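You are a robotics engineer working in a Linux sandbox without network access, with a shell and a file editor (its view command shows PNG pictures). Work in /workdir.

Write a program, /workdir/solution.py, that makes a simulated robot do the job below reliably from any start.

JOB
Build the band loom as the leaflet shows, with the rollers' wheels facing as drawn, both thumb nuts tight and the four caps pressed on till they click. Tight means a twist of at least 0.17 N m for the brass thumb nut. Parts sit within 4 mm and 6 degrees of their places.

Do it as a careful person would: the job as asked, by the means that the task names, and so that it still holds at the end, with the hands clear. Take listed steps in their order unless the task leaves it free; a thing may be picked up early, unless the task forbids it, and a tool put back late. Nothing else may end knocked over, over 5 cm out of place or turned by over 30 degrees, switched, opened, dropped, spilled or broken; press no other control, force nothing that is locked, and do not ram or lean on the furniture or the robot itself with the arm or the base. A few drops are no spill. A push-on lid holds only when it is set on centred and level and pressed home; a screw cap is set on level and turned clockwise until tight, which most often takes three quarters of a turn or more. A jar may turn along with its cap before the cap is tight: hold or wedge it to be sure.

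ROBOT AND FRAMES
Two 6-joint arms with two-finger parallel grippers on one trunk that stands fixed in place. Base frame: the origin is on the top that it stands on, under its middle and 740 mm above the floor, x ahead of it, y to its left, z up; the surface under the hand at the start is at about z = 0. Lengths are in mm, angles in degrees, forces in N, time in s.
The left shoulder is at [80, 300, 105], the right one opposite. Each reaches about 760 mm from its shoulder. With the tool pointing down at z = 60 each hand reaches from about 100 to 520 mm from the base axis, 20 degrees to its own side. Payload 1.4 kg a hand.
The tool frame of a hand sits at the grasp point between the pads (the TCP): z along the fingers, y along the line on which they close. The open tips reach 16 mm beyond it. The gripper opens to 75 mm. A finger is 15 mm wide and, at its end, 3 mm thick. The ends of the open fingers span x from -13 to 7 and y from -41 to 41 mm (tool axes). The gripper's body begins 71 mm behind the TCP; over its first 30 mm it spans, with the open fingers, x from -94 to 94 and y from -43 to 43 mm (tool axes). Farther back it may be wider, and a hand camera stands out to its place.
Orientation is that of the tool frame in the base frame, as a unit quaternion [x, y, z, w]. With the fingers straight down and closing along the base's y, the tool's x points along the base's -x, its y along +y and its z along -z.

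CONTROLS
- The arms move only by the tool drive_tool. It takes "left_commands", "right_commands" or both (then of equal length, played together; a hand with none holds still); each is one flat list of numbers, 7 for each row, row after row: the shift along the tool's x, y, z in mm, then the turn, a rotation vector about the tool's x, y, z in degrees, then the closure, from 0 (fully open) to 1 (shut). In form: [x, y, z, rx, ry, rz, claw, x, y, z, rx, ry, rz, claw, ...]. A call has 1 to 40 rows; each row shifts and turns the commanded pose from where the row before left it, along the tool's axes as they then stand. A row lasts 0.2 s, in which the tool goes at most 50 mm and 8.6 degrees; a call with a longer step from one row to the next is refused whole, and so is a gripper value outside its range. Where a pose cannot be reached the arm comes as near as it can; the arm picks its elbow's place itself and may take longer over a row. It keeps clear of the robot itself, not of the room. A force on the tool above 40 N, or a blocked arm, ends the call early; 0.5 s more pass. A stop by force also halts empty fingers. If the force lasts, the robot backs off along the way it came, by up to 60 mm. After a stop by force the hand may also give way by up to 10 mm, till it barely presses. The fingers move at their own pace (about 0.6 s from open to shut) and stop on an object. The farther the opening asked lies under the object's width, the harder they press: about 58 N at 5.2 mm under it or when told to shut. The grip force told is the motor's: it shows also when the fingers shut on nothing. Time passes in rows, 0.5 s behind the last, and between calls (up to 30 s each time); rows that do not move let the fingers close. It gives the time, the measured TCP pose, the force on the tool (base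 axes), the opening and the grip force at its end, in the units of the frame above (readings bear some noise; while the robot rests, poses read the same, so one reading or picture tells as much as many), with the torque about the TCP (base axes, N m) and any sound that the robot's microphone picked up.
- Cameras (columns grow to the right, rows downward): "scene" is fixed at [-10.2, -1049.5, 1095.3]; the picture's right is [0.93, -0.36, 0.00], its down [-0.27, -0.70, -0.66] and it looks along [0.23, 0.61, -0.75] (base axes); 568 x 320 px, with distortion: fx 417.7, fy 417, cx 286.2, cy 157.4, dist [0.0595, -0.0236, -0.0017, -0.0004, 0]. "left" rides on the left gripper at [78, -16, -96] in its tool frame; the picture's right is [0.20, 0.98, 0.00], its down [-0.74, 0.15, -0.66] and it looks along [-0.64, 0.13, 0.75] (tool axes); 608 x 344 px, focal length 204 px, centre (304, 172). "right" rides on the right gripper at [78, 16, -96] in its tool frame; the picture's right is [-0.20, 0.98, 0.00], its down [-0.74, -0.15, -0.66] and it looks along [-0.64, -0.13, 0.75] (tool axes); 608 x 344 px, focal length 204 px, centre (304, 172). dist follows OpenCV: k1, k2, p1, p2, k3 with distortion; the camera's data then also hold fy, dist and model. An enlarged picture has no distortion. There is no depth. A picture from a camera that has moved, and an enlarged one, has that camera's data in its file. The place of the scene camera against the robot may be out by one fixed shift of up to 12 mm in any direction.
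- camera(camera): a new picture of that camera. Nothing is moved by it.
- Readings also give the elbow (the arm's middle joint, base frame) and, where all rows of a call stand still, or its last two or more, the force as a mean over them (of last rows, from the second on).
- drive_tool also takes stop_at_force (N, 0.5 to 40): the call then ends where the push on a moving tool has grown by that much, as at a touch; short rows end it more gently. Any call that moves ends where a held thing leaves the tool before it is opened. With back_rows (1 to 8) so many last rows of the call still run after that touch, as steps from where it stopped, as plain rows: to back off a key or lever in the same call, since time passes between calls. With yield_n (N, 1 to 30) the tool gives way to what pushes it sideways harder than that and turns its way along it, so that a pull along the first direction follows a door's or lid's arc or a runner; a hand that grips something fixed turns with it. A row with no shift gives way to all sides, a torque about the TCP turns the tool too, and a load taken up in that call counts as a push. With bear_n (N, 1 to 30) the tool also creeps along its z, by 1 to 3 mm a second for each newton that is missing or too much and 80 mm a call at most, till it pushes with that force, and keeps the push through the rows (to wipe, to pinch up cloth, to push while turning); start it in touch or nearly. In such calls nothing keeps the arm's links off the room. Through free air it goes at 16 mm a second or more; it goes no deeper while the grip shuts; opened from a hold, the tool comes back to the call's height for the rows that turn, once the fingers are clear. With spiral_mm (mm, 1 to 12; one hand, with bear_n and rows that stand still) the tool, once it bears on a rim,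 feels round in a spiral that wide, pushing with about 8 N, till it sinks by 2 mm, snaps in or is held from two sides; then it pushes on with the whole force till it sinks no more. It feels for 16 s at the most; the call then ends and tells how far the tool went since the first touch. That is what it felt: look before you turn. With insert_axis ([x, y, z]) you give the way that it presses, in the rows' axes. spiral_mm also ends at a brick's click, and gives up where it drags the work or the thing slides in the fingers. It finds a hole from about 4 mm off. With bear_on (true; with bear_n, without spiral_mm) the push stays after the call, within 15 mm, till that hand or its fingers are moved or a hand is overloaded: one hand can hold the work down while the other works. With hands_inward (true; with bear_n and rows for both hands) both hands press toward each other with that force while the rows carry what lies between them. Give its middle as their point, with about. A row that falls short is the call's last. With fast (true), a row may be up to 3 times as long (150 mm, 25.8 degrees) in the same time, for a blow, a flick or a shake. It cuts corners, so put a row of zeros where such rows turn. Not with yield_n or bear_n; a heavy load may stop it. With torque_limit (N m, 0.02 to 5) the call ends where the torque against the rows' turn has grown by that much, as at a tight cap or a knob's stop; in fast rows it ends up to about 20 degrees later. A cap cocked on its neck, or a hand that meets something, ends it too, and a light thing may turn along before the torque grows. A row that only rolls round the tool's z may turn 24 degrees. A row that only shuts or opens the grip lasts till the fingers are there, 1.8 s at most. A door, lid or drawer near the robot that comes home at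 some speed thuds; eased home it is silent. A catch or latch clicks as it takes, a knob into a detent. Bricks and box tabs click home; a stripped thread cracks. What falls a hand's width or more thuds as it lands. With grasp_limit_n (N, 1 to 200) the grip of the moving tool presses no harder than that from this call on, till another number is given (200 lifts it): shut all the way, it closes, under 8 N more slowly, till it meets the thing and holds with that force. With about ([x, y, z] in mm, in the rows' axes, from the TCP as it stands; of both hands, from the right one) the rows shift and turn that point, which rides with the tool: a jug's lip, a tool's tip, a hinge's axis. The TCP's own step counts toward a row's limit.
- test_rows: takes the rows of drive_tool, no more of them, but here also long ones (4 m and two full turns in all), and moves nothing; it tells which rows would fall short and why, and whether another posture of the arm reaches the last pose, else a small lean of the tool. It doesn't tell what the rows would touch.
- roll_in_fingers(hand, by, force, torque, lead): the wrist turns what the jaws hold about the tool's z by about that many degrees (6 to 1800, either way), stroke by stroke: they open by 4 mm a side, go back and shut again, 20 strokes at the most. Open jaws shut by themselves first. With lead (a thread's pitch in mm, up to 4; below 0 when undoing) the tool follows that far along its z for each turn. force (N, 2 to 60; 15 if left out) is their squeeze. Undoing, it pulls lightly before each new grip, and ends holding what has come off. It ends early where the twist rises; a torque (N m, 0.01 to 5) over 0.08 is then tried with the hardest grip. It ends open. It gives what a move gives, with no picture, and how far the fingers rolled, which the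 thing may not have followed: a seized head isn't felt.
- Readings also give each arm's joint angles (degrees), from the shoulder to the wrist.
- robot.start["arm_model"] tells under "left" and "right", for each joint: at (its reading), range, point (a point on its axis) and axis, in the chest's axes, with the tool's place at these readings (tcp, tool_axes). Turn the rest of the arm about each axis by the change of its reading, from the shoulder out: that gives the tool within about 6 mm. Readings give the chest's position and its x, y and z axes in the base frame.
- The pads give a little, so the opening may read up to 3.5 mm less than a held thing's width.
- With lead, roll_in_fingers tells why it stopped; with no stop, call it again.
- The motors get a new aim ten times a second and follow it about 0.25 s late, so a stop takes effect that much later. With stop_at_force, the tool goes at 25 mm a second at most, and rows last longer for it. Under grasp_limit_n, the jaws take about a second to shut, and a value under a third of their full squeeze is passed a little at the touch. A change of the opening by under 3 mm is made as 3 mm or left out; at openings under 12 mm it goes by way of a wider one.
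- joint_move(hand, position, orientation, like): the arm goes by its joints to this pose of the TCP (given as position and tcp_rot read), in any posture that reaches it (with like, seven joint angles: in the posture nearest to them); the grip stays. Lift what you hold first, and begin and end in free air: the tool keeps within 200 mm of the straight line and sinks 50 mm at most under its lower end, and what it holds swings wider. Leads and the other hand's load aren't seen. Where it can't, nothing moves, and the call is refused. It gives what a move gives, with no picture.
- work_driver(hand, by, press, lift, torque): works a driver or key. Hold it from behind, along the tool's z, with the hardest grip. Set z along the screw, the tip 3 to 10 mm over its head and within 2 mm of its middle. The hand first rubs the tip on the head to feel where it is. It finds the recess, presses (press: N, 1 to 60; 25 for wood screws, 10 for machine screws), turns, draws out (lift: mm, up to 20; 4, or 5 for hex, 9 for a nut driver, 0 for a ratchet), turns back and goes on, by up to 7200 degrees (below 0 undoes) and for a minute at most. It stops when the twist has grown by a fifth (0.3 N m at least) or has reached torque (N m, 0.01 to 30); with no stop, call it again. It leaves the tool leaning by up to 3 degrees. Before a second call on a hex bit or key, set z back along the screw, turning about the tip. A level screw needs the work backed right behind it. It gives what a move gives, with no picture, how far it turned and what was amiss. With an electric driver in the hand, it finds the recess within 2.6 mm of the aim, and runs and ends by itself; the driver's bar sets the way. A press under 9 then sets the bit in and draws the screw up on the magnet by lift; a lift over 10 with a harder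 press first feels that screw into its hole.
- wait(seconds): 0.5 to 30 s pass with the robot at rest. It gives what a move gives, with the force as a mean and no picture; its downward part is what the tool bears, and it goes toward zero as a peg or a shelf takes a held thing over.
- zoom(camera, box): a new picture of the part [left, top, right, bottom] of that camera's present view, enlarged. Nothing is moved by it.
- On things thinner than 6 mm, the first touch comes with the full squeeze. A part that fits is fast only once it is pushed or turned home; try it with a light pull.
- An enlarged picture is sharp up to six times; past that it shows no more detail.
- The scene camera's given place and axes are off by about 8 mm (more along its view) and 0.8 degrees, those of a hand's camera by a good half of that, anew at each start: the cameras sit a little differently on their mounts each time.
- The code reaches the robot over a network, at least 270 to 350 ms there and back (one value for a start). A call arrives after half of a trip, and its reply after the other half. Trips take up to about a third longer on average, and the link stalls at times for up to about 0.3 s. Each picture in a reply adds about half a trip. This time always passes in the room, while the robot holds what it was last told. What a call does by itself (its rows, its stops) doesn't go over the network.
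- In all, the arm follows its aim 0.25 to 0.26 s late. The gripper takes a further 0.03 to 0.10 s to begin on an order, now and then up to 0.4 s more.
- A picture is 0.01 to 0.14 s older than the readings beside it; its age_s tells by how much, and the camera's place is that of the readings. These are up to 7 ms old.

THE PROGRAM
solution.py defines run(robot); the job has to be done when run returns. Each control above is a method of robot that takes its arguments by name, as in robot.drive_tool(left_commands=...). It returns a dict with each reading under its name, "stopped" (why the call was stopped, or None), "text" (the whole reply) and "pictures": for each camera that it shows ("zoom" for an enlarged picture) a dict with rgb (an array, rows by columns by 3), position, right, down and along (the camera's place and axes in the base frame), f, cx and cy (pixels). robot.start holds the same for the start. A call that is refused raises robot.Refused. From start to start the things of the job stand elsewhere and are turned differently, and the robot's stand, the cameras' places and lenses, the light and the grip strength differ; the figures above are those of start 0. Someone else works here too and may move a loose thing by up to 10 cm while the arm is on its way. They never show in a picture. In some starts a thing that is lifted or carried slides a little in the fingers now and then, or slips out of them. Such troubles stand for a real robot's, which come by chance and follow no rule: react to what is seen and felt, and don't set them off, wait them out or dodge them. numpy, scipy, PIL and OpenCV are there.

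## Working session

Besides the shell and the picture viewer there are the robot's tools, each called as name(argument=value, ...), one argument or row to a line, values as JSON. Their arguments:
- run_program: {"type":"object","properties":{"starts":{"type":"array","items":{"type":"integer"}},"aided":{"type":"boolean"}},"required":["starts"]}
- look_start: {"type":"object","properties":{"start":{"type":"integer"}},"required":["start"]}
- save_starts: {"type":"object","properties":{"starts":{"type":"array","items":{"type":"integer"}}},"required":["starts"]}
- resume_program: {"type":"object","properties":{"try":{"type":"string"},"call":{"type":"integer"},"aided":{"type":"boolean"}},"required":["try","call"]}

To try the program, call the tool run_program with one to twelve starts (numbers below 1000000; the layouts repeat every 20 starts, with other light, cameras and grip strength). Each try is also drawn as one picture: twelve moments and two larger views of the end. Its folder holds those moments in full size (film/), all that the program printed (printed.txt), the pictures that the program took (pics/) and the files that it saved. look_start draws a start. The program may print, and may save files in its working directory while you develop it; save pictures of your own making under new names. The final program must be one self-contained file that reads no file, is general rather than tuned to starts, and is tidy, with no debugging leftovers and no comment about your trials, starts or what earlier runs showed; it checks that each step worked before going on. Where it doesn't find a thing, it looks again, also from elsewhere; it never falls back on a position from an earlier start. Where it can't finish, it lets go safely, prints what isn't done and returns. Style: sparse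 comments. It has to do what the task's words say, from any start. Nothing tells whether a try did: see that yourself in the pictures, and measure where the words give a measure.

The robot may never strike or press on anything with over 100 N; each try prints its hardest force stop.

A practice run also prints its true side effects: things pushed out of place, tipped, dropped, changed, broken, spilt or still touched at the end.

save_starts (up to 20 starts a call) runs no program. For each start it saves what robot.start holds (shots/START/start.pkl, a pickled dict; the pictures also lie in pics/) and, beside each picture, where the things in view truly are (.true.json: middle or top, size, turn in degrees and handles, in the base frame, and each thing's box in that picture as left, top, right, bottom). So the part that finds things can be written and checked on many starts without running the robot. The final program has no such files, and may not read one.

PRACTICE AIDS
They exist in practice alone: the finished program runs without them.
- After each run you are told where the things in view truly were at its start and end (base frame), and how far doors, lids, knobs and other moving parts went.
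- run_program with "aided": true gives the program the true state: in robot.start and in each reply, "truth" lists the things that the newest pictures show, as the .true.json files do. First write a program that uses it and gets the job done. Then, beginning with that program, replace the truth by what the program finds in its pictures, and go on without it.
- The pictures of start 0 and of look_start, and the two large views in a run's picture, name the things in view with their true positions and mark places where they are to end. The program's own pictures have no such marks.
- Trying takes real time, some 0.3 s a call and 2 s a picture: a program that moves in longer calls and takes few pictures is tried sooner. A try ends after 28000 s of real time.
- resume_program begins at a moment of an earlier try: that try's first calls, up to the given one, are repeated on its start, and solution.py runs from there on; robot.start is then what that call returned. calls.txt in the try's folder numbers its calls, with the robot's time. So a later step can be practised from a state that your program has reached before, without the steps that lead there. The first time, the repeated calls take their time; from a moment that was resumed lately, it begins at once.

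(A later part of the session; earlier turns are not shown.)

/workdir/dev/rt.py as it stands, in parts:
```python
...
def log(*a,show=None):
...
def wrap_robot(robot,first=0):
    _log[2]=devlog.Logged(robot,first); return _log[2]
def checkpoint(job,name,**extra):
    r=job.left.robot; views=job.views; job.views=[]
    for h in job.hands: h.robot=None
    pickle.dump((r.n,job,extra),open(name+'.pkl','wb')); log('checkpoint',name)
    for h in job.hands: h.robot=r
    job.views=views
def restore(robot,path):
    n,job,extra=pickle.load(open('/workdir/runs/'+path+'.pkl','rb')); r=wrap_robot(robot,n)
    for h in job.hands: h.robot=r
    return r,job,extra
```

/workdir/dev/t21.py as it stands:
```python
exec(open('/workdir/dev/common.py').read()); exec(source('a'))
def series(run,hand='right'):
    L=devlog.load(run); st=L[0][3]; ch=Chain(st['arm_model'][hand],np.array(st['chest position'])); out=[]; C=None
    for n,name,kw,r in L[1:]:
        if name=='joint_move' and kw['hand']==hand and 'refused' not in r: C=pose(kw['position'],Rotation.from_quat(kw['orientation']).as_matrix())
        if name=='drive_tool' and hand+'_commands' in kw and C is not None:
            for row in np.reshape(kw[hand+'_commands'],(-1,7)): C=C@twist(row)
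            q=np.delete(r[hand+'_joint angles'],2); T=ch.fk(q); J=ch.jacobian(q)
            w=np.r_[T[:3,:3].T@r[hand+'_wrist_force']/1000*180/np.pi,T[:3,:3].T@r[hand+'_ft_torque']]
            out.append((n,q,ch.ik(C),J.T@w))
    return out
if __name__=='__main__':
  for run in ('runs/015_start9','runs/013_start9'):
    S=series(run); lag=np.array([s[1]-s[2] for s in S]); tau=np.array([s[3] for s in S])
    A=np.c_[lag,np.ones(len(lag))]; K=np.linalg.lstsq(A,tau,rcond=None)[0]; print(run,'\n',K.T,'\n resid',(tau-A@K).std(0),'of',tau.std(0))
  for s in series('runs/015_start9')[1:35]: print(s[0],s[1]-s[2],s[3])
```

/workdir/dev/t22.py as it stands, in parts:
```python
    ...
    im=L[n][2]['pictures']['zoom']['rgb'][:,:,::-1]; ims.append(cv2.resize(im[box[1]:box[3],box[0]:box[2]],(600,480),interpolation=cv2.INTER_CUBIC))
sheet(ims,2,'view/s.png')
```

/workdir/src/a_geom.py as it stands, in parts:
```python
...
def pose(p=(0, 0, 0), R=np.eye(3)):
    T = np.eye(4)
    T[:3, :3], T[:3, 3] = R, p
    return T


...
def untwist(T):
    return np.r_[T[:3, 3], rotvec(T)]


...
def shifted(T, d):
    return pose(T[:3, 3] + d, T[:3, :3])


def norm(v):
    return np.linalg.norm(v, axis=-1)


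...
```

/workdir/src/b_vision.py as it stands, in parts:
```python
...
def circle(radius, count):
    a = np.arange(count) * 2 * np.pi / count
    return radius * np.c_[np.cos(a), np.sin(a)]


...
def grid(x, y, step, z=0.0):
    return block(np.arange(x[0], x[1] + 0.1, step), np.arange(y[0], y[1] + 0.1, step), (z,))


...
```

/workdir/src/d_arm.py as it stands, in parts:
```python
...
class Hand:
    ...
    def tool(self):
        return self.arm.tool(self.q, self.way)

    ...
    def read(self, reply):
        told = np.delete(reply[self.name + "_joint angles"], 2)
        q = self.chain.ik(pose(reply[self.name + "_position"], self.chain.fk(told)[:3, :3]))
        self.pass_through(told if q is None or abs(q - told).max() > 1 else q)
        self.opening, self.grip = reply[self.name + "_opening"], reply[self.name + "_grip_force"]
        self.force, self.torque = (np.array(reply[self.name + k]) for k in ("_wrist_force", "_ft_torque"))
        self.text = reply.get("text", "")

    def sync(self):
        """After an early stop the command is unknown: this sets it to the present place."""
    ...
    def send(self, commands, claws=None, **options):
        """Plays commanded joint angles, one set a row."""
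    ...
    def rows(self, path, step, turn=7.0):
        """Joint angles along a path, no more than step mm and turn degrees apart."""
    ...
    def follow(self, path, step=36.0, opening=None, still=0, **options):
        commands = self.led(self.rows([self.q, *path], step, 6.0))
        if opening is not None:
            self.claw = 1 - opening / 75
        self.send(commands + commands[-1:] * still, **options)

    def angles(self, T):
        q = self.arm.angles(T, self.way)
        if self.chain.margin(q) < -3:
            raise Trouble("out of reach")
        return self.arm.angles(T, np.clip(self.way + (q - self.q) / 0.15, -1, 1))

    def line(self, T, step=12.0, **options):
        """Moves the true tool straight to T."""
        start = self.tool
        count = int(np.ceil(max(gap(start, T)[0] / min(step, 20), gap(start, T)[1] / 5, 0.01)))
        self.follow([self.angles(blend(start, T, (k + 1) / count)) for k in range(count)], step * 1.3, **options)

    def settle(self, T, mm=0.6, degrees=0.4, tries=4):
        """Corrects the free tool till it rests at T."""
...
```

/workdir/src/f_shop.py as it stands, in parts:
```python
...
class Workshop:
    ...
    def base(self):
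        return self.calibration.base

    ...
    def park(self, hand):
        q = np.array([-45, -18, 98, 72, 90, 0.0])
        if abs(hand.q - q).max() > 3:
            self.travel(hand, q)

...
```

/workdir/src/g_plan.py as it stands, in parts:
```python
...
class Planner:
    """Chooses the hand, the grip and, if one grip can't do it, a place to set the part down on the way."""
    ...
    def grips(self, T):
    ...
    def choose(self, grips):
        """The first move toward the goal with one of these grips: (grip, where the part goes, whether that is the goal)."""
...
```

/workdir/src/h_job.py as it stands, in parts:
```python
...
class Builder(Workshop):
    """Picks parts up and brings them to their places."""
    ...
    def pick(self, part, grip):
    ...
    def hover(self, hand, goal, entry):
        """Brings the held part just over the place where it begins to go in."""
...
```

```bash
cd /workdir && cat >> dev/rt.py <<'EOF'
def off(hand,T): return untwist(inv(T@hand.in_tool)@hand.tool@hand.in_tool)
def spiral(hand,n=15,mm=3):
    try: hand.send([hand.cmd]*3,bear_n=n,spiral_mm=mm,insert_axis=(hand.tool[:3,:3].T@-Z).round(4).tolist())
    except Stopped as e: log('stopped',e)
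    log('  text',[l for l in hand.text.split('\n') if not l.startswith(('left','right_','right j','chest'))])
    hand.synced=False
def wiggle(hand,T,depth,radius,rows=16,per=8,yaw=0):
    cmds=[hand.arm.angles(shifted(T,np.r_[radius*min(1,(k+1)/4,(rows-1-k)/4)*circle(1,per)[k%per],-depth])@pose(R=rot(T[2,:3],yaw*np.sin(k*1.3)*(k<rows-2)))) for k in range(rows)]
    hand.send(hand.rows([hand.cmd,cmds[0]],12)+cmds[1:])
EOF
cat > solution.py <<'EOF'
exec(open('/workdir/dev/rt.py').read())
def run(robot):
    robot,w,_=restore(robot,'013_start9/up')
    part=[p for p in w.parts if p.kind is BAR][0]; goal=pose((-66,0,70))
    pl=Planner(w,part,goal); grip,T,final=pl.choose(pl.grips(part.pose)); hand=grip.hand
    w.pick(part,grip); goal=inv(w.base)@T
    T=w.hover(hand,goal,21.5); checkpoint(w,'barhover',T=T,goal=goal,grip=grip)
    for method,d in (('s',(0,0)),('w',(0,0)),('s',(2.5,0)),('w',(2.5,0)),('s',(0,-2.5)),('w',(0,-2.5))):
        d=np.r_[d,0]; hand.line(shifted(T,d+25*Z)); hand.settle(shifted(T,d+24*Z)); log('==',method,d,off(hand,T))
        if method=='s':
            for k in range(2): spiral(hand); log('spiral',off(hand,T),hand.force)
            hand.sync(); log('synced',off(hand,T),hand.force)
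        else:
            for k in range(3):
                z=(hand.tool-T)[2,3]; wiggle(hand,shifted(T,d*(k==0)),12-min(z,21.5)*.9,5); log('wiggle',off(hand,T),hand.force)
        w.aim(hand,goal)
        hand.line(shifted(hand.tool,(T-hand.tool)[2,3]*Z+30*Z)); T=w.aim(hand,goal)
EOF
```

```text
(no output)
```

resume_program(
  try="runs/013_start9",
  call=54,
)

```text
start 9: the program ran to its end; ended at 367 s after 112 calls; force stops 0; side effects: lm bar is still touched; picture: runs/016_start9/film.png
truly, at the start (base frame, mm): notched loom post middle [262.0, 266.0, 54.0], turned -92.0 degrees; notched loom post middle [327.0, 264.0, 54.0], turned -92.0 degrees; notched loom post middle [259.0, 184.0, 54.0], turned -92.0 degrees; green cloth roller middle [316.0, -336.0, 30.0], turned -89.0 degrees; red warp roller middle [317.0, -408.0, 30.0], turned -89.0 degrees; white warp comb middle [433.0, 171.0, 47.0], turned -92.0 degrees; orange card pack middle [427.0, 255.0, 37.0], turned -92.0 degrees; brown clamp bar middle [324.0, -510.0, 6.0], turned 129.0 degrees; black post cap middle [182.0, -102.0, 10.0], turned 143.0 degrees; black post cap middle [221.0, -36.0, 10.0], turned -115.0 degrees; black post cap middle [508.0, -82.0, 10.0], turned -157.0 degrees; black post cap middle [479.0, -220.0, 10.0], turned 112.0 degrees; brass thumb nut middle [467.0, -134.0, 7.0], turned -159.0 degrees; brass thumb nut middle [478.0, -510.0, 7.0], turned 5.0 degrees; blue parts rack middle [365.0, 221.0, 10.0], turned -92.0 degrees; blue parts board middle [373.0, -371.0, 16.0], turned -89.0 degrees
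truly, at the end (base frame, mm): notched loom post middle [262.0, 266.0, 54.0], turned -92.0 degrees; notched loom post middle [327.0, 264.0, 54.0], turned -92.0 degrees; notched loom post middle [259.0, 184.0, 54.0], turned -92.0 degrees; notched loom post middle [324.0, 182.0, 54.0], turned -92.0 degrees; green cloth roller middle [316.0, -336.0, 30.0], turned -89.0 degrees; red warp roller middle [317.0, -408.0, 30.0], turned -89.0 degrees; white warp comb middle [433.0, 171.0, 47.0], turned -92.0 degrees; orange card pack middle [427.0, 255.0, 37.0], turned -92.0 degrees; brown clamp bar middle [333.0, -23.0, 100.0], turned 90.0 degrees; black post cap middle [182.0, -102.0, 10.0], turned 143.0 degrees; black post cap middle [508.0, -82.0, 10.0], turned -157.0 degrees; black post cap middle [479.0, -220.0, 10.0], turned 112.0 degrees; brass thumb nut middle [467.0, -134.0, 7.0], turned -159.0 degrees; brass thumb nut middle [478.0, -510.0, 7.0], turned 5.0 degrees; loom base middle [332.0, -90.0, 44.0], turned -90.0 degrees; brass dome nut middle [274.0, 485.0, 17.0], turned 90.0 degrees
truly, parts that move: teal kit box left back ear turns from 90 (shut) to 0 (open) degrees: 0 at the start, 0 to 0 on the way, 0 at the end
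```

```bash
cd /workdir && ls runs | tail -2; sed -n '/checkpoint barhover/,$p' runs/016*/log.txt | grep -v "sight\|load"; head -3 runs/016*/calls.txt; tail -1 runs/016*/calls.txt
```

```text
015_start9
016_start9
90 checkpoint barhover
95 == s [0 0 0] [ 0.58 -0.37 23.98 -0.07 -0.13  0.01]
96 stopped stopped in row 3 (right hand): it sank and bears again, or is held from two sides; the commanded pose is now the measured one
96   text ['time: 187.0', 'the right tool went since the first touch: [0.0, 0.1, -9.1]', 'stopped in row 3 (right hand): it sank and bears again, or is held from two sides; the commanded pose is now the measured one']
96 spiral [-0.17  0.77  0.33 -0.65 -0.85  0.04] [-0.7 -0.7  1. ]
97   text ['time: 204.6', 'the right tool went since the first touch: [0.2, 0.1, -0.1]']
97 spiral [-0.02 -0.04 -0.9  -2.79 -2.94  0.02] [ 0.8  1.8 13.9]
98 synced [ 0.24  0.03  0.39 -2.81 -3.07  0.13] [0.5 2.  0.4]
100 off [ 0.07 -0.61  0.52 -0.4  -3.1   0.4 ]
103 off [ 0.15 -0.75 28.96 -0.13 -3.11  0.32]
108 == w [0 0 0] [ 0.05  0.32 24.65 -0.12 -0.15 -0.01]
109 wiggle [ 3.11 -1.43 20.55 -1.16 -1.68  0.09] [ 0.3 -0.3  4.7]
110 wiggle [ 3.23 -1.13 20.44 -1.16 -1.82  0.11] [-1.8 -1.8  3.3]
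111 wiggle [ 3.66 -0.51 20.56 -1.19 -1.81  0.1 ] [-1.5 -2.2  5. ]
113 off [ 2.39 -2.09 21.62 -0.71 -2.   -0.19]
116 off [ 0.69 -0.32 27.29 -0.2  -1.58 -0.14]
121 == s [2.5 0.  0. ] [ 1.37 -3.91 25.08 -0.26 -0.21  0.06]
122   text ['time: 256.4', 'the right tool went since the first touch: [0.3, 0.1, -0.3]']
122 spiral [ 2.16 -2.88 19.56 -2.22 -2.67  0.12] [-4.  -4.7  7.3]
123   text ['time: 273.6', 'the right tool went since the first touch: [0.0, 0.0, -0.2]']
123 spiral [ 0.82 -4.33 19.32 -3.37 -2.9   0.1 ] [-1.4  0.2 12.5]
124 synced [ 0.76 -4.64 20.82 -3.58 -2.97  0.11] [-0.5  0.   1.2]
126 off [ 2.19 -3.38 21.12 -0.38 -2.76  0.57]
129 off [ 1.25 -2.25 27.97 -0.03 -2.51  0.52]
134 == w [2.5 0.  0. ] [ 1.12 -2.8  24.1  -0.14 -0.07  0.16]
135 wiggle [ 1.8  -1.57 20.47 -1.21 -1.31  0.37] [ 0.3 -1.1  5.5]
136 wiggle [ 2.21 -1.07 20.49 -1.34 -1.34  0.4 ] [-0.7  0.1  5.7]
137 wiggle [ 2.54 -0.79 20.62 -1.65 -1.48  0.37] [-1.4 -1.3  4.7]
139 off [ 0.93 -2.18 21.63 -1.08 -1.54  0.2 ]
142 off [ 0.6  -1.59 30.89 -0.78 -1.37  0.08]
147 == s [ 0.  -2.5  0. ] [-2.1  -0.43 25.46 -0.22 -0.2  -0.04]
148   text ['time: 325.3', 'the right tool went since the first touch: [0.6, -0.6, -1.1]']
148 spiral [ 1.09 -4.38 19.89 -3.91 -3.49 -0.72] [ 0.7 -2.2  9.4]
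149   text ['time: 342.3', 'the right tool went since the first touch: [0.1, -0.5, -0.3]']
149 spiral [-0.06 -5.84 19.13 -5.1  -3.79 -0.53] [-1.  -0.4 12.1]
150 synced [ 0.07 -5.69 20.86 -5.45 -3.84 -0.38] [-4.7 -5.2 -2.9]
152 off [ 1.   -5.32 21.02 -0.45 -3.8   0.09]
155 off [ 0.66 -4.83 30.59 -0.08 -3.69  0.03]
158 == w [ 0.  -2.5  0. ] [-2.61  0.2  23.58  0.21  0.23 -0.05]
159 wiggle [-0.97  0.26  4.55  0.01 -0.03  0.03] [0.8 2.  0.1]
160 wiggle [ 0.4   0.13  0.39 -0.64 -0.58  0.1 ] [-1.7 -1.1  3.7]
161 wiggle [ 0.37  0.12  0.33 -1.11 -0.82  0.16] [-1.1 -0.3  4.8]
163 off [-0.04 -0.38  1.31 -1.27 -0.92  0.1 ]
166 off [ 0.32 -0.8  27.03 -0.98 -0.85  0.04]
1 3.4 s joint_move
2 6.5 s drive_tool
3 6.9 s zoom
166 366.9 s camera
```

```bash
cd /workdir && cat > solution.py <<'EOF'
exec(open('/workdir/dev/rt.py').read())
def run(robot):
    robot=wrap_robot(robot); w=Builder(robot); out=[]
    for h in w.hands: h.sync(); w.park(h)
    h=w.right
    q0=np.array([10,25,75,75,90,20.]); q0=h.chain.ik(shifted(h.chain.fk(q0),(120-h.chain.fk(q0)[2,3])*Z))
    h.follow([q0],still=2); c=q0.copy(); h.send([c]*2)
    for j in (1,2,3,0):
        st=(0.1,0.2,0.2,0.15)[j]
        for d in list(range(1,13))+list(range(11,-13,-1))+list(range(-11,1)):
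            h.send([c+np.eye(6)[j]*d*st]*2)
EOF
```

```text
(no output)
```

run_program(
  starts=[0],
)

```text
start 0: the program ran to its end; ended at 258 s after 198 calls; force stops 0; side effects: none; picture: runs/017_start0/film.png
truly, at the start (base frame, mm): notched loom post middle [272.0, 159.0, 54.0], turned -94.0 degrees; notched loom post middle [337.0, 155.0, 54.0], turned -94.0 degrees; notched loom post middle [267.0, 77.0, 54.0], turned -94.0 degrees; notched loom post middle [332.0, 73.0, 54.0], turned -94.0 degrees; green cloth roller middle [326.0, -438.0, 30.0], turned -90.0 degrees; red warp roller middle [326.0, -510.0, 30.0], turned -90.0 degrees; white warp comb middle [441.0, 59.0, 47.0], turned -94.0 degrees; orange card pack middle [436.0, 144.0, 37.0], turned -94.0 degrees; brown clamp bar middle [267.0, -613.0, 6.0], turned 95.0 degrees; black post cap middle [457.0, -64.0, 10.0], turned 93.0 degrees; black post cap middle [202.0, -182.0, 10.0], turned -66.0 degrees; black post cap middle [468.0, -285.0, 10.0], turned 172.0 degrees; black post cap middle [451.0, -616.0, 10.0], turned -23.0 degrees; brass thumb nut middle [484.0, -528.0, 15.0], turned 149.0 degrees; brass thumb nut middle [551.0, -555.0, 7.0], turned -97.0 degrees; wooden top ring middle [442.0, 330.0, 22.0], turned -90.0 degrees
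truly, at the end (base frame, mm): notched loom post middle [337.0, 155.0, 54.0], turned -94.0 degrees; notched loom post middle [332.0, 73.0, 54.0], turned -94.0 degrees; green cloth roller middle [326.0, -438.0, 30.0], turned -90.0 degrees; red warp roller middle [326.0, -510.0, 30.0], turned -90.0 degrees; white warp comb middle [441.0, 59.0, 47.0], turned -94.0 degrees; orange card pack middle [436.0, 144.0, 37.0], turned -94.0 degrees; brown clamp bar middle [267.0, -613.0, 6.0], turned 95.0 degrees; black post cap middle [457.0, -64.0, 10.0], turned 93.0 degrees; black post cap middle [202.0, -182.0, 10.0], turned -66.0 degrees; black post cap middle [468.0, -285.0, 10.0], turned 172.0 degrees; black post cap middle [451.0, -616.0, 10.0], turned -23.0 degrees; brass thumb nut middle [484.0, -528.0, 15.0], turned 149.0 degrees; brass thumb nut middle [551.0, -555.0, 7.0], turned -97.0 degrees; loom base middle [332.0, -190.0, 44.0], turned -90.0 degrees; loom leaflet middle [641.0, -280.0, 133.0], turned -90.0 degrees; brass dome nut middle [274.0, 385.0, 17.0], turned 90.0 degrees
```

```bash
cd /workdir && cat > dev/t24.py <<'EOF'
exec(open('/workdir/dev/t21.py').read().split('if __name__')[0])
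import matplotlib; matplotlib.use('Agg'); import matplotlib.pyplot as plt
S=series(sys.argv[1])[int(sys.argv[2]):]; q=np.array([s[1] for s in S]); c=np.array([s[2] for s in S]); n=[s[0] for s in S]
f,ax=plt.subplots(6,1,figsize=(15,11))
for j in range(6): ax[j].plot(n,c[:,j],'.-'); ax[j].plot(n,q[:,j],'.-'); ax[j].grid(); ax[j].set_ylabel('j%d'%(j+1))
plt.tight_layout(); plt.savefig('view/s.png',dpi=85)
EOF
python dev/t24.py runs/017_start0 2
```

```text
Traceback (most recent call last):
  File "/workdir/dev/t24.py", line 2, in <module>
    import matplotlib; matplotlib.use('Agg'); import matplotlib.pyplot as plt
    ^^^^^^^^^^^^^^^^^
ModuleNotFoundError: No module named 'matplotlib'
```

```bash
cd /workdir && cat > tools/plot.py <<'EOF'
import numpy as np,cv2
def plot(panels,out='/workdir/view/s.png',W=1400,H=160,x=None):
    ims=[]
    for name,curves in panels:
        im=np.full((H,W,3),255,np.uint8); lo=min(np.min(c) for c in curves); hi=max(np.max(c) for c in curves); hi=max(hi,lo+.5)
        st=[s for s in (.1,.2,.5,1,2,5,10,20,50,100) if (hi-lo)/s<9][0]; Y=lambda v:int(H-8-(v-lo)/(hi-lo)*(H-16))
        for g in np.arange(np.ceil(lo/st)*st,hi,st): cv2.line(im,(45,Y(g)),(W,Y(g)),(220,220,220)); cv2.putText(im,'%.1f'%g,(2,Y(g)+4),0,.35,(0,0,0))
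        for c,col in zip(curves,((200,80,0),(0,0,220),(0,150,0),(150,0,150))):
            p=np.array([(50+k*(W-60)//max(len(c)-1,1),Y(v)) for k,v in enumerate(c)]); cv2.polylines(im,[p.astype('i')],False,col,1,cv2.LINE_AA)
            for u in p: cv2.circle(im,tuple(int(a) for a in u),2,col,-1)
        cv2.putText(im,name,(W-80,14),0,.5,(0,0,0)); im[-1]=0; ims.append(im)
    cv2.imwrite(out,np.vstack(ims))
EOF
cat > dev/t24.py <<'EOF'
exec(open('/workdir/dev/t21.py').read().split('if __name__')[0])
from plot import plot
S=series(sys.argv[1])[int(sys.argv[2]):]; q=np.array([s[1] for s in S]); c=np.array([s[2] for s in S]); n=[s[0] for s in S]
plot([('j%d'%(j+1),(c[:,j],q[:,j])) for j in range(6)])
EOF
python dev/t24.py runs/017_start0 2
```

```text
(no output)
```

View /workdir/view/s.png

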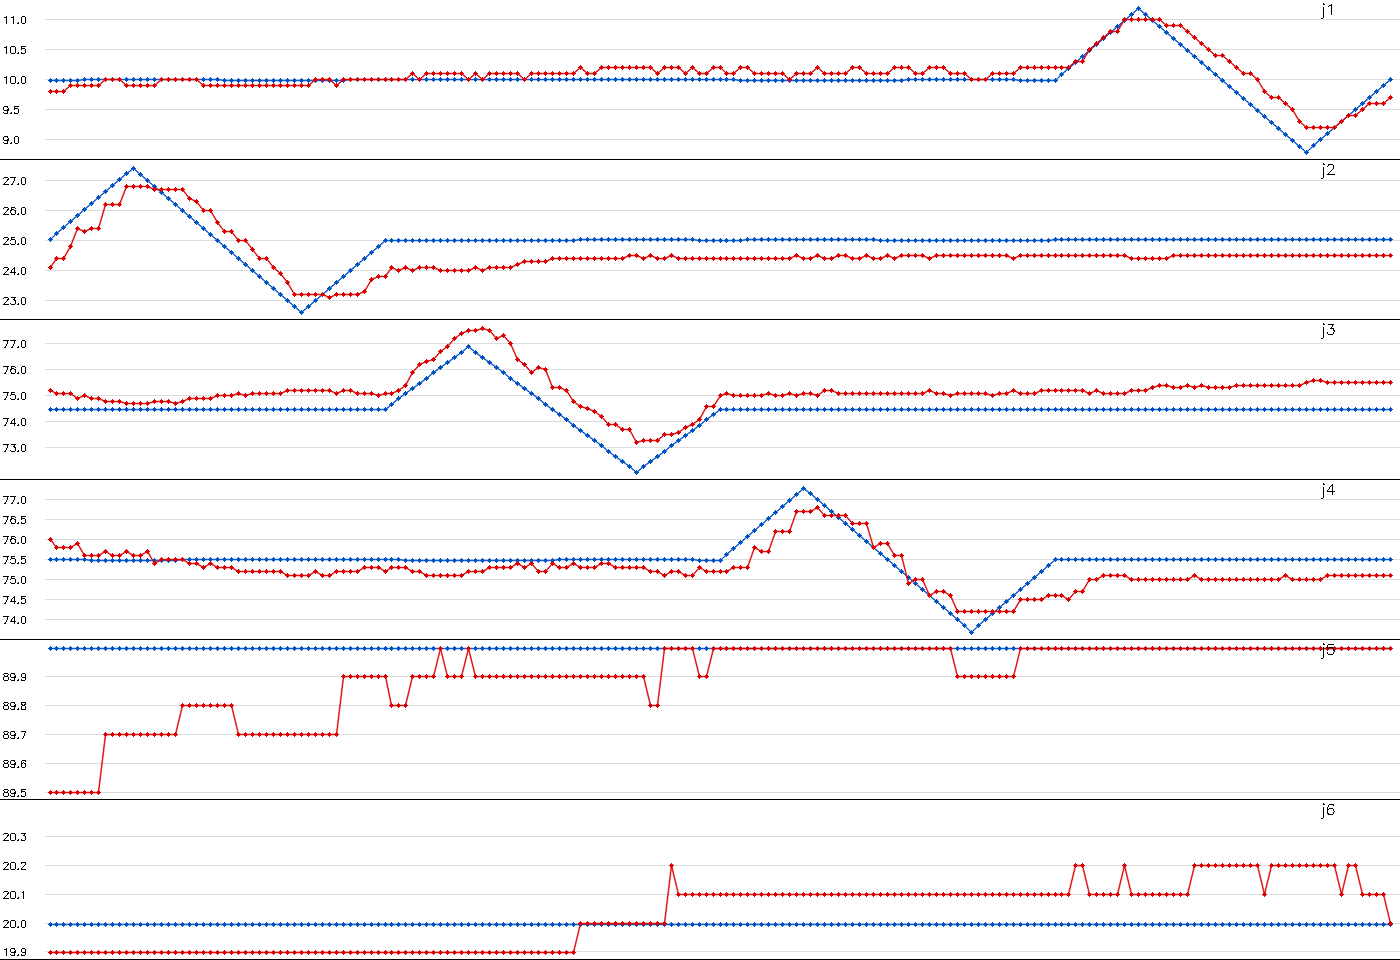

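```bash
cd /workdir && cat > solution.py <<'EOF'
exec(open('/workdir/dev/rt.py').read())
def run(robot):
    robot,w,_=restore(robot,'013_start9/up')
    goal=pose((-135,46,54)); part=min([p for p in w.parts if p.kind is POST],key=lambda p:norm((p.pose-w.base@goal)[:3,3]))
    pl=Planner(w,part,goal); grip,T,final=pl.choose(pl.grips(part.pose)); hand=grip.hand
    w.pick(part,grip); goal=inv(w.base)@T
    T=w.hover(hand,goal,20); checkpoint(w,'posthover',T=T,goal=goal,grip=grip)
    q=hand.arm.angles(shifted(T,24*Z)); up=hand.arm.angles(shifted(T,44*Z))-q; log('up',up)
    for name,d,n in (('vert',up,4),('vert fast',up,2),('oblique',np.where(abs(up)<1.2,1.2*np.sign(up),up),4),('oblique slow',np.where(abs(up)<1.2,1.2*np.sign(up),up),8)):
        c=q-np.sign(d)*hand.FRICTION*(abs(d)>.6)
        for k in range(8):
            hand.send([hand.cmd+(c+d-hand.cmd)*t for t in (.5,1,1)]+[c+d*t for t in np.linspace(1,0,n+1)[1:]]+[c])
            log(name,hand.q-q,off(hand,shifted(T,24*Z)))
            if k<3: c=c-(hand.q-q)*(1,.7,.5)[k]
EOF
```

```text
(no output)
```

resume_program(
  try="runs/013_start9",
  call=54,
)

```text
start 9: the program ran to its end; ended at 260 s after 69 calls; force stops 0; side effects: lm cheek3 is still touched; picture: runs/018_start9/film.png
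truly, at the start (base frame, mm): notched loom post middle [262.0, 266.0, 54.0], turned -92.0 degrees; notched loom post middle [327.0, 264.0, 54.0], turned -92.0 degrees; notched loom post middle [259.0, 184.0, 54.0], turned -92.0 degrees; green cloth roller middle [316.0, -336.0, 30.0], turned -89.0 degrees; red warp roller middle [317.0, -408.0, 30.0], turned -89.0 degrees; white warp comb middle [433.0, 171.0, 47.0], turned -92.0 degrees; orange card pack middle [427.0, 255.0, 37.0], turned -92.0 degrees; brown clamp bar middle [324.0, -510.0, 6.0], turned 129.0 degrees; black post cap middle [182.0, -102.0, 10.0], turned 143.0 degrees; black post cap middle [221.0, -36.0, 10.0], turned -115.0 degrees; black post cap middle [508.0, -82.0, 10.0], turned -157.0 degrees; black post cap middle [479.0, -220.0, 10.0], turned 112.0 degrees; brass thumb nut middle [467.0, -134.0, 7.0], turned -159.0 degrees; brass thumb nut middle [478.0, -510.0, 7.0], turned 5.0 degrees; blue parts rack middle [365.0, 221.0, 10.0], turned -92.0 degrees; blue parts board middle [373.0, -371.0, 16.0], turned -89.0 degrees
truly, at the end (base frame, mm): notched loom post middle [262.0, 266.0, 54.0], turned -92.0 degrees; notched loom post middle [327.0, 264.0, 54.0], turned -92.0 degrees; notched loom post middle [259.0, 184.0, 54.0], turned -92.0 degrees; notched loom post middle [379.0, 46.0, 82.0], turned -90.0 degrees; green cloth roller middle [316.0, -336.0, 30.0], turned -89.0 degrees; red warp roller middle [317.0, -408.0, 30.0], turned -89.0 degrees; white warp comb middle [433.0, 171.0, 47.0], turned -92.0 degrees; orange card pack middle [427.0, 255.0, 37.0], turned -92.0 degrees; brown clamp bar middle [324.0, -510.0, 6.0], turned 129.0 degrees; black post cap middle [182.0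, -102.0, 10.0], turned 143.0 degrees; black post cap middle [221.0, -36.0, 10.0], turned -115.0 degrees; black post cap middle [508.0, -82.0, 10.0], turned -157.0 degrees; black post cap middle [479.0, -220.0, 10.0], turned 112.0 degrees; brass thumb nut middle [467.0, -134.0, 7.0], turned -159.0 degrees; brass thumb nut middle [478.0, -510.0, 7.0], turned 5.0 degrees; loom base middle [332.0, -90.0, 44.0], turned -90.0 degrees
```

```bash
cd /workdir && cat runs/018*/log.txt | grep -v "sight"
```

```text
54 plan post left final 3.7 tilt 16 w 12
57 part post 0.98 54 0.99 [ 0.12 -0.01 -0.33 -0.    0.08 -0.41]
60 part post 0.98 51 0.99 [ 0.24  0.1   0.14  0.02  0.08 -0.23]
62 arrived [ 1.71 -1.2  -1.32  0.2   0.21  0.02]
66 settled [ 0.45  0.29  0.32  0.03 -0.01 -0.04]
67 shut 11.2 55.8 [ 0.42  0.32  0.33  0.03 -0.01 -0.05]
70 load 0.98 47 [-0.61 -0.12  0.54 -0.33  0.33  0.01]
73 load 0.91 47 [ 0.09 -0.01 -0.18 -0.04 -0.16  0.  ]
73 off [-1.64  0.59 45.93  0.02 -0.14 -0.16]
80 load 0.96 47 [ 0.02 -0.07  0.02  0.35  0.03 -0.17]
80 off [-0.59  0.07 23.66 -0.38  0.17 -0.09]
86 load 0.94 48 [-0.01  0.01  0.01  0.14  0.03 -0.04]
86 off [-0.57  0.18 23.14 -0.22  0.08 -0.12]
91 load 0.94 48 [-0.01  0.01 -0.01  0.07  0.02 -0.01]
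91 off [ 0.5  -1.04 24.17 -0.13  0.11 -0.22]
91 checkpoint posthover
91 up [-0.04 -0.01 -4.53  4.55 -0.01 -0.04]
92 vert [ 0.21  0.14 -0.3   0.44  0.13  0.07] [ 0.25 -1.01  0.39 -0.18  0.22 -0.09]
93 vert [ 0.14  0.13  0.11 -0.06  0.03  0.1 ] [ 0.4  -0.72 -1.31 -0.14  0.11 -0.06]
94 vert [ 0.    0.08  0.3  -0.19  0.03  0.06] [-0.31 -0.51 -1.82 -0.14  0.11  0.02]
95 vert [-0.09  0.08 -0.26  0.27  0.03 -0.03] [ 0.07 -0.05  0.68 -0.04  0.05 -0.05]
96 vert [-0.1   0.08 -0.25  0.35  0.03 -0.04] [-0.2  -0.39  0.58 -0.12  0.11 -0.05]
97 vert [-0.16  0.19  0.09  0.32  0.01 -0.2 ] [-1.21 -1.29 -1.7  -0.42  0.36 -0.13]
98 vert [-0.21  0.2  -0.29  0.38  0.02 -0.15] [-0.58  0.01  0.01 -0.18  0.17 -0.05]
99 vert [-0.12  0.12  0.06  0.2   0.02 -0.16] [-1.09 -0.59 -1.12 -0.26  0.23 -0.06]
100 vert fast [ 0.04  0.08  0.09  0.23  0.02 -0.2 ] [-1.26 -0.75 -0.93 -0.27  0.24 -0.07]
101 vert fast [-0.01  0.14  0.25 -0.1   0.02  0.05] [-0.87 -0.34 -2.01 -0.22  0.18  0.08]
102 vert fast [-0.04  0.14 -0.73  0.48  0.02  0.02] [ 0.37  1.13  2.4   0.1  -0.07  0.05]
103 vert fast [-0.09  0.15 -0.06  0.09  0.03  0.07] [-0.46  0.12 -0.7  -0.14  0.11  0.09]
104 vert fast [-0.07  0.16 -0.31  0.45  0.01 -0.01] [-0.7  -0.2   0.3  -0.22  0.17  0.04]
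105 vert fast [-0.05  0.07 -0.14  0.17  0.02  0.01] [-0.4   0.19  0.17 -0.06  0.05  0.05]
106 vert fast [0.05 0.08 0.   0.11 0.02 0.01] [-0.7  -0.14 -0.53 -0.14  0.11  0.06]
107 vert fast [ 0.07  0.14 -0.56  0.32  0.02  0.13] [ 0.32  1.06  1.7   0.08 -0.07  0.14]
108 oblique [-0.09  0.11  0.22  0.05  0.13 -0.03] [-1.83 -0.19 -1.71 -0.24  0.28  0.1 ]
109 oblique [-0.1   0.15 -0.34  0.47  0.02 -0.14] [-0.58 -0.17  0.52 -0.2   0.13 -0.07]
110 oblique [-0.03  0.16 -0.46  0.09 -0.08  0.23] [ 1.41  0.8   1.12  0.04 -0.25  0.13]
111 oblique [ 0.03 -0.04  0.21 -0.2   0.03  0.09] [ 0.12 -0.3  -0.58 -0.   -0.05  0.01]
112 oblique [ 0.04  0.09  0.16 -0.27 -0.07  0.1 ] [ 0.66 -0.08 -1.19 -0.07 -0.12 -0.  ]
113 oblique [ 0.08 -0.02  0.47 -0.26 -0.08 -0.06] [-0.19 -1.09 -1.88 -0.2   0.   -0.13]
114 oblique [ 0.05  0.    0.22 -0.14  0.13  0.11] [-0.28 -0.31 -0.88 -0.02  0.09  0.04]
115 oblique [ 0.08 -0.02  1.01 -0.7   0.02  0.14] [-0.83 -1.5  -4.29 -0.28  0.14  0.06]
116 oblique slow [-0.18  0.14  0.43 -0.19  0.03 -0.22] [-1.56 -0.23 -2.78 -0.26  0.2  -0.04]
117 oblique slow [-0.11  0.08 -0.32  0.42 -0.18 -0.05] [ 0.31 -0.82  0.91 -0.24 -0.03 -0.07]
118 oblique slow [-0.06  0.24 -0.15  0.21  0.01 -0.  ] [ 0.34 -0.71 -0.91 -0.24  0.16 -0.06]
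119 oblique slow [ 0.1  -0.07  0.73 -0.68  0.23  0.16] [ 0.07 -0.72 -2.7   0.07  0.12  0.03]
120 oblique slow [ 0.06 -0.25  0.11 -0.27  0.12  0.32] [ 1.05 -0.2   1.26  0.27 -0.2   0.13]
121 oblique slow [ 0.2  -0.21 -0.26  0.25  0.32  0.46] [ 0.22 -0.34  2.57  0.22  0.06  0.3 ]
122 oblique slow [ 0.17 -0.07 -0.14  0.11  0.22  0.33] [ 0.5  -0.38  1.21  0.12  0.04  0.16]
123 oblique slow [ 0.04  0.31 -0.88  0.67  0.11 -0.  ] [ 1.23  0.17  1.89 -0.04  0.09 -0.09]
```

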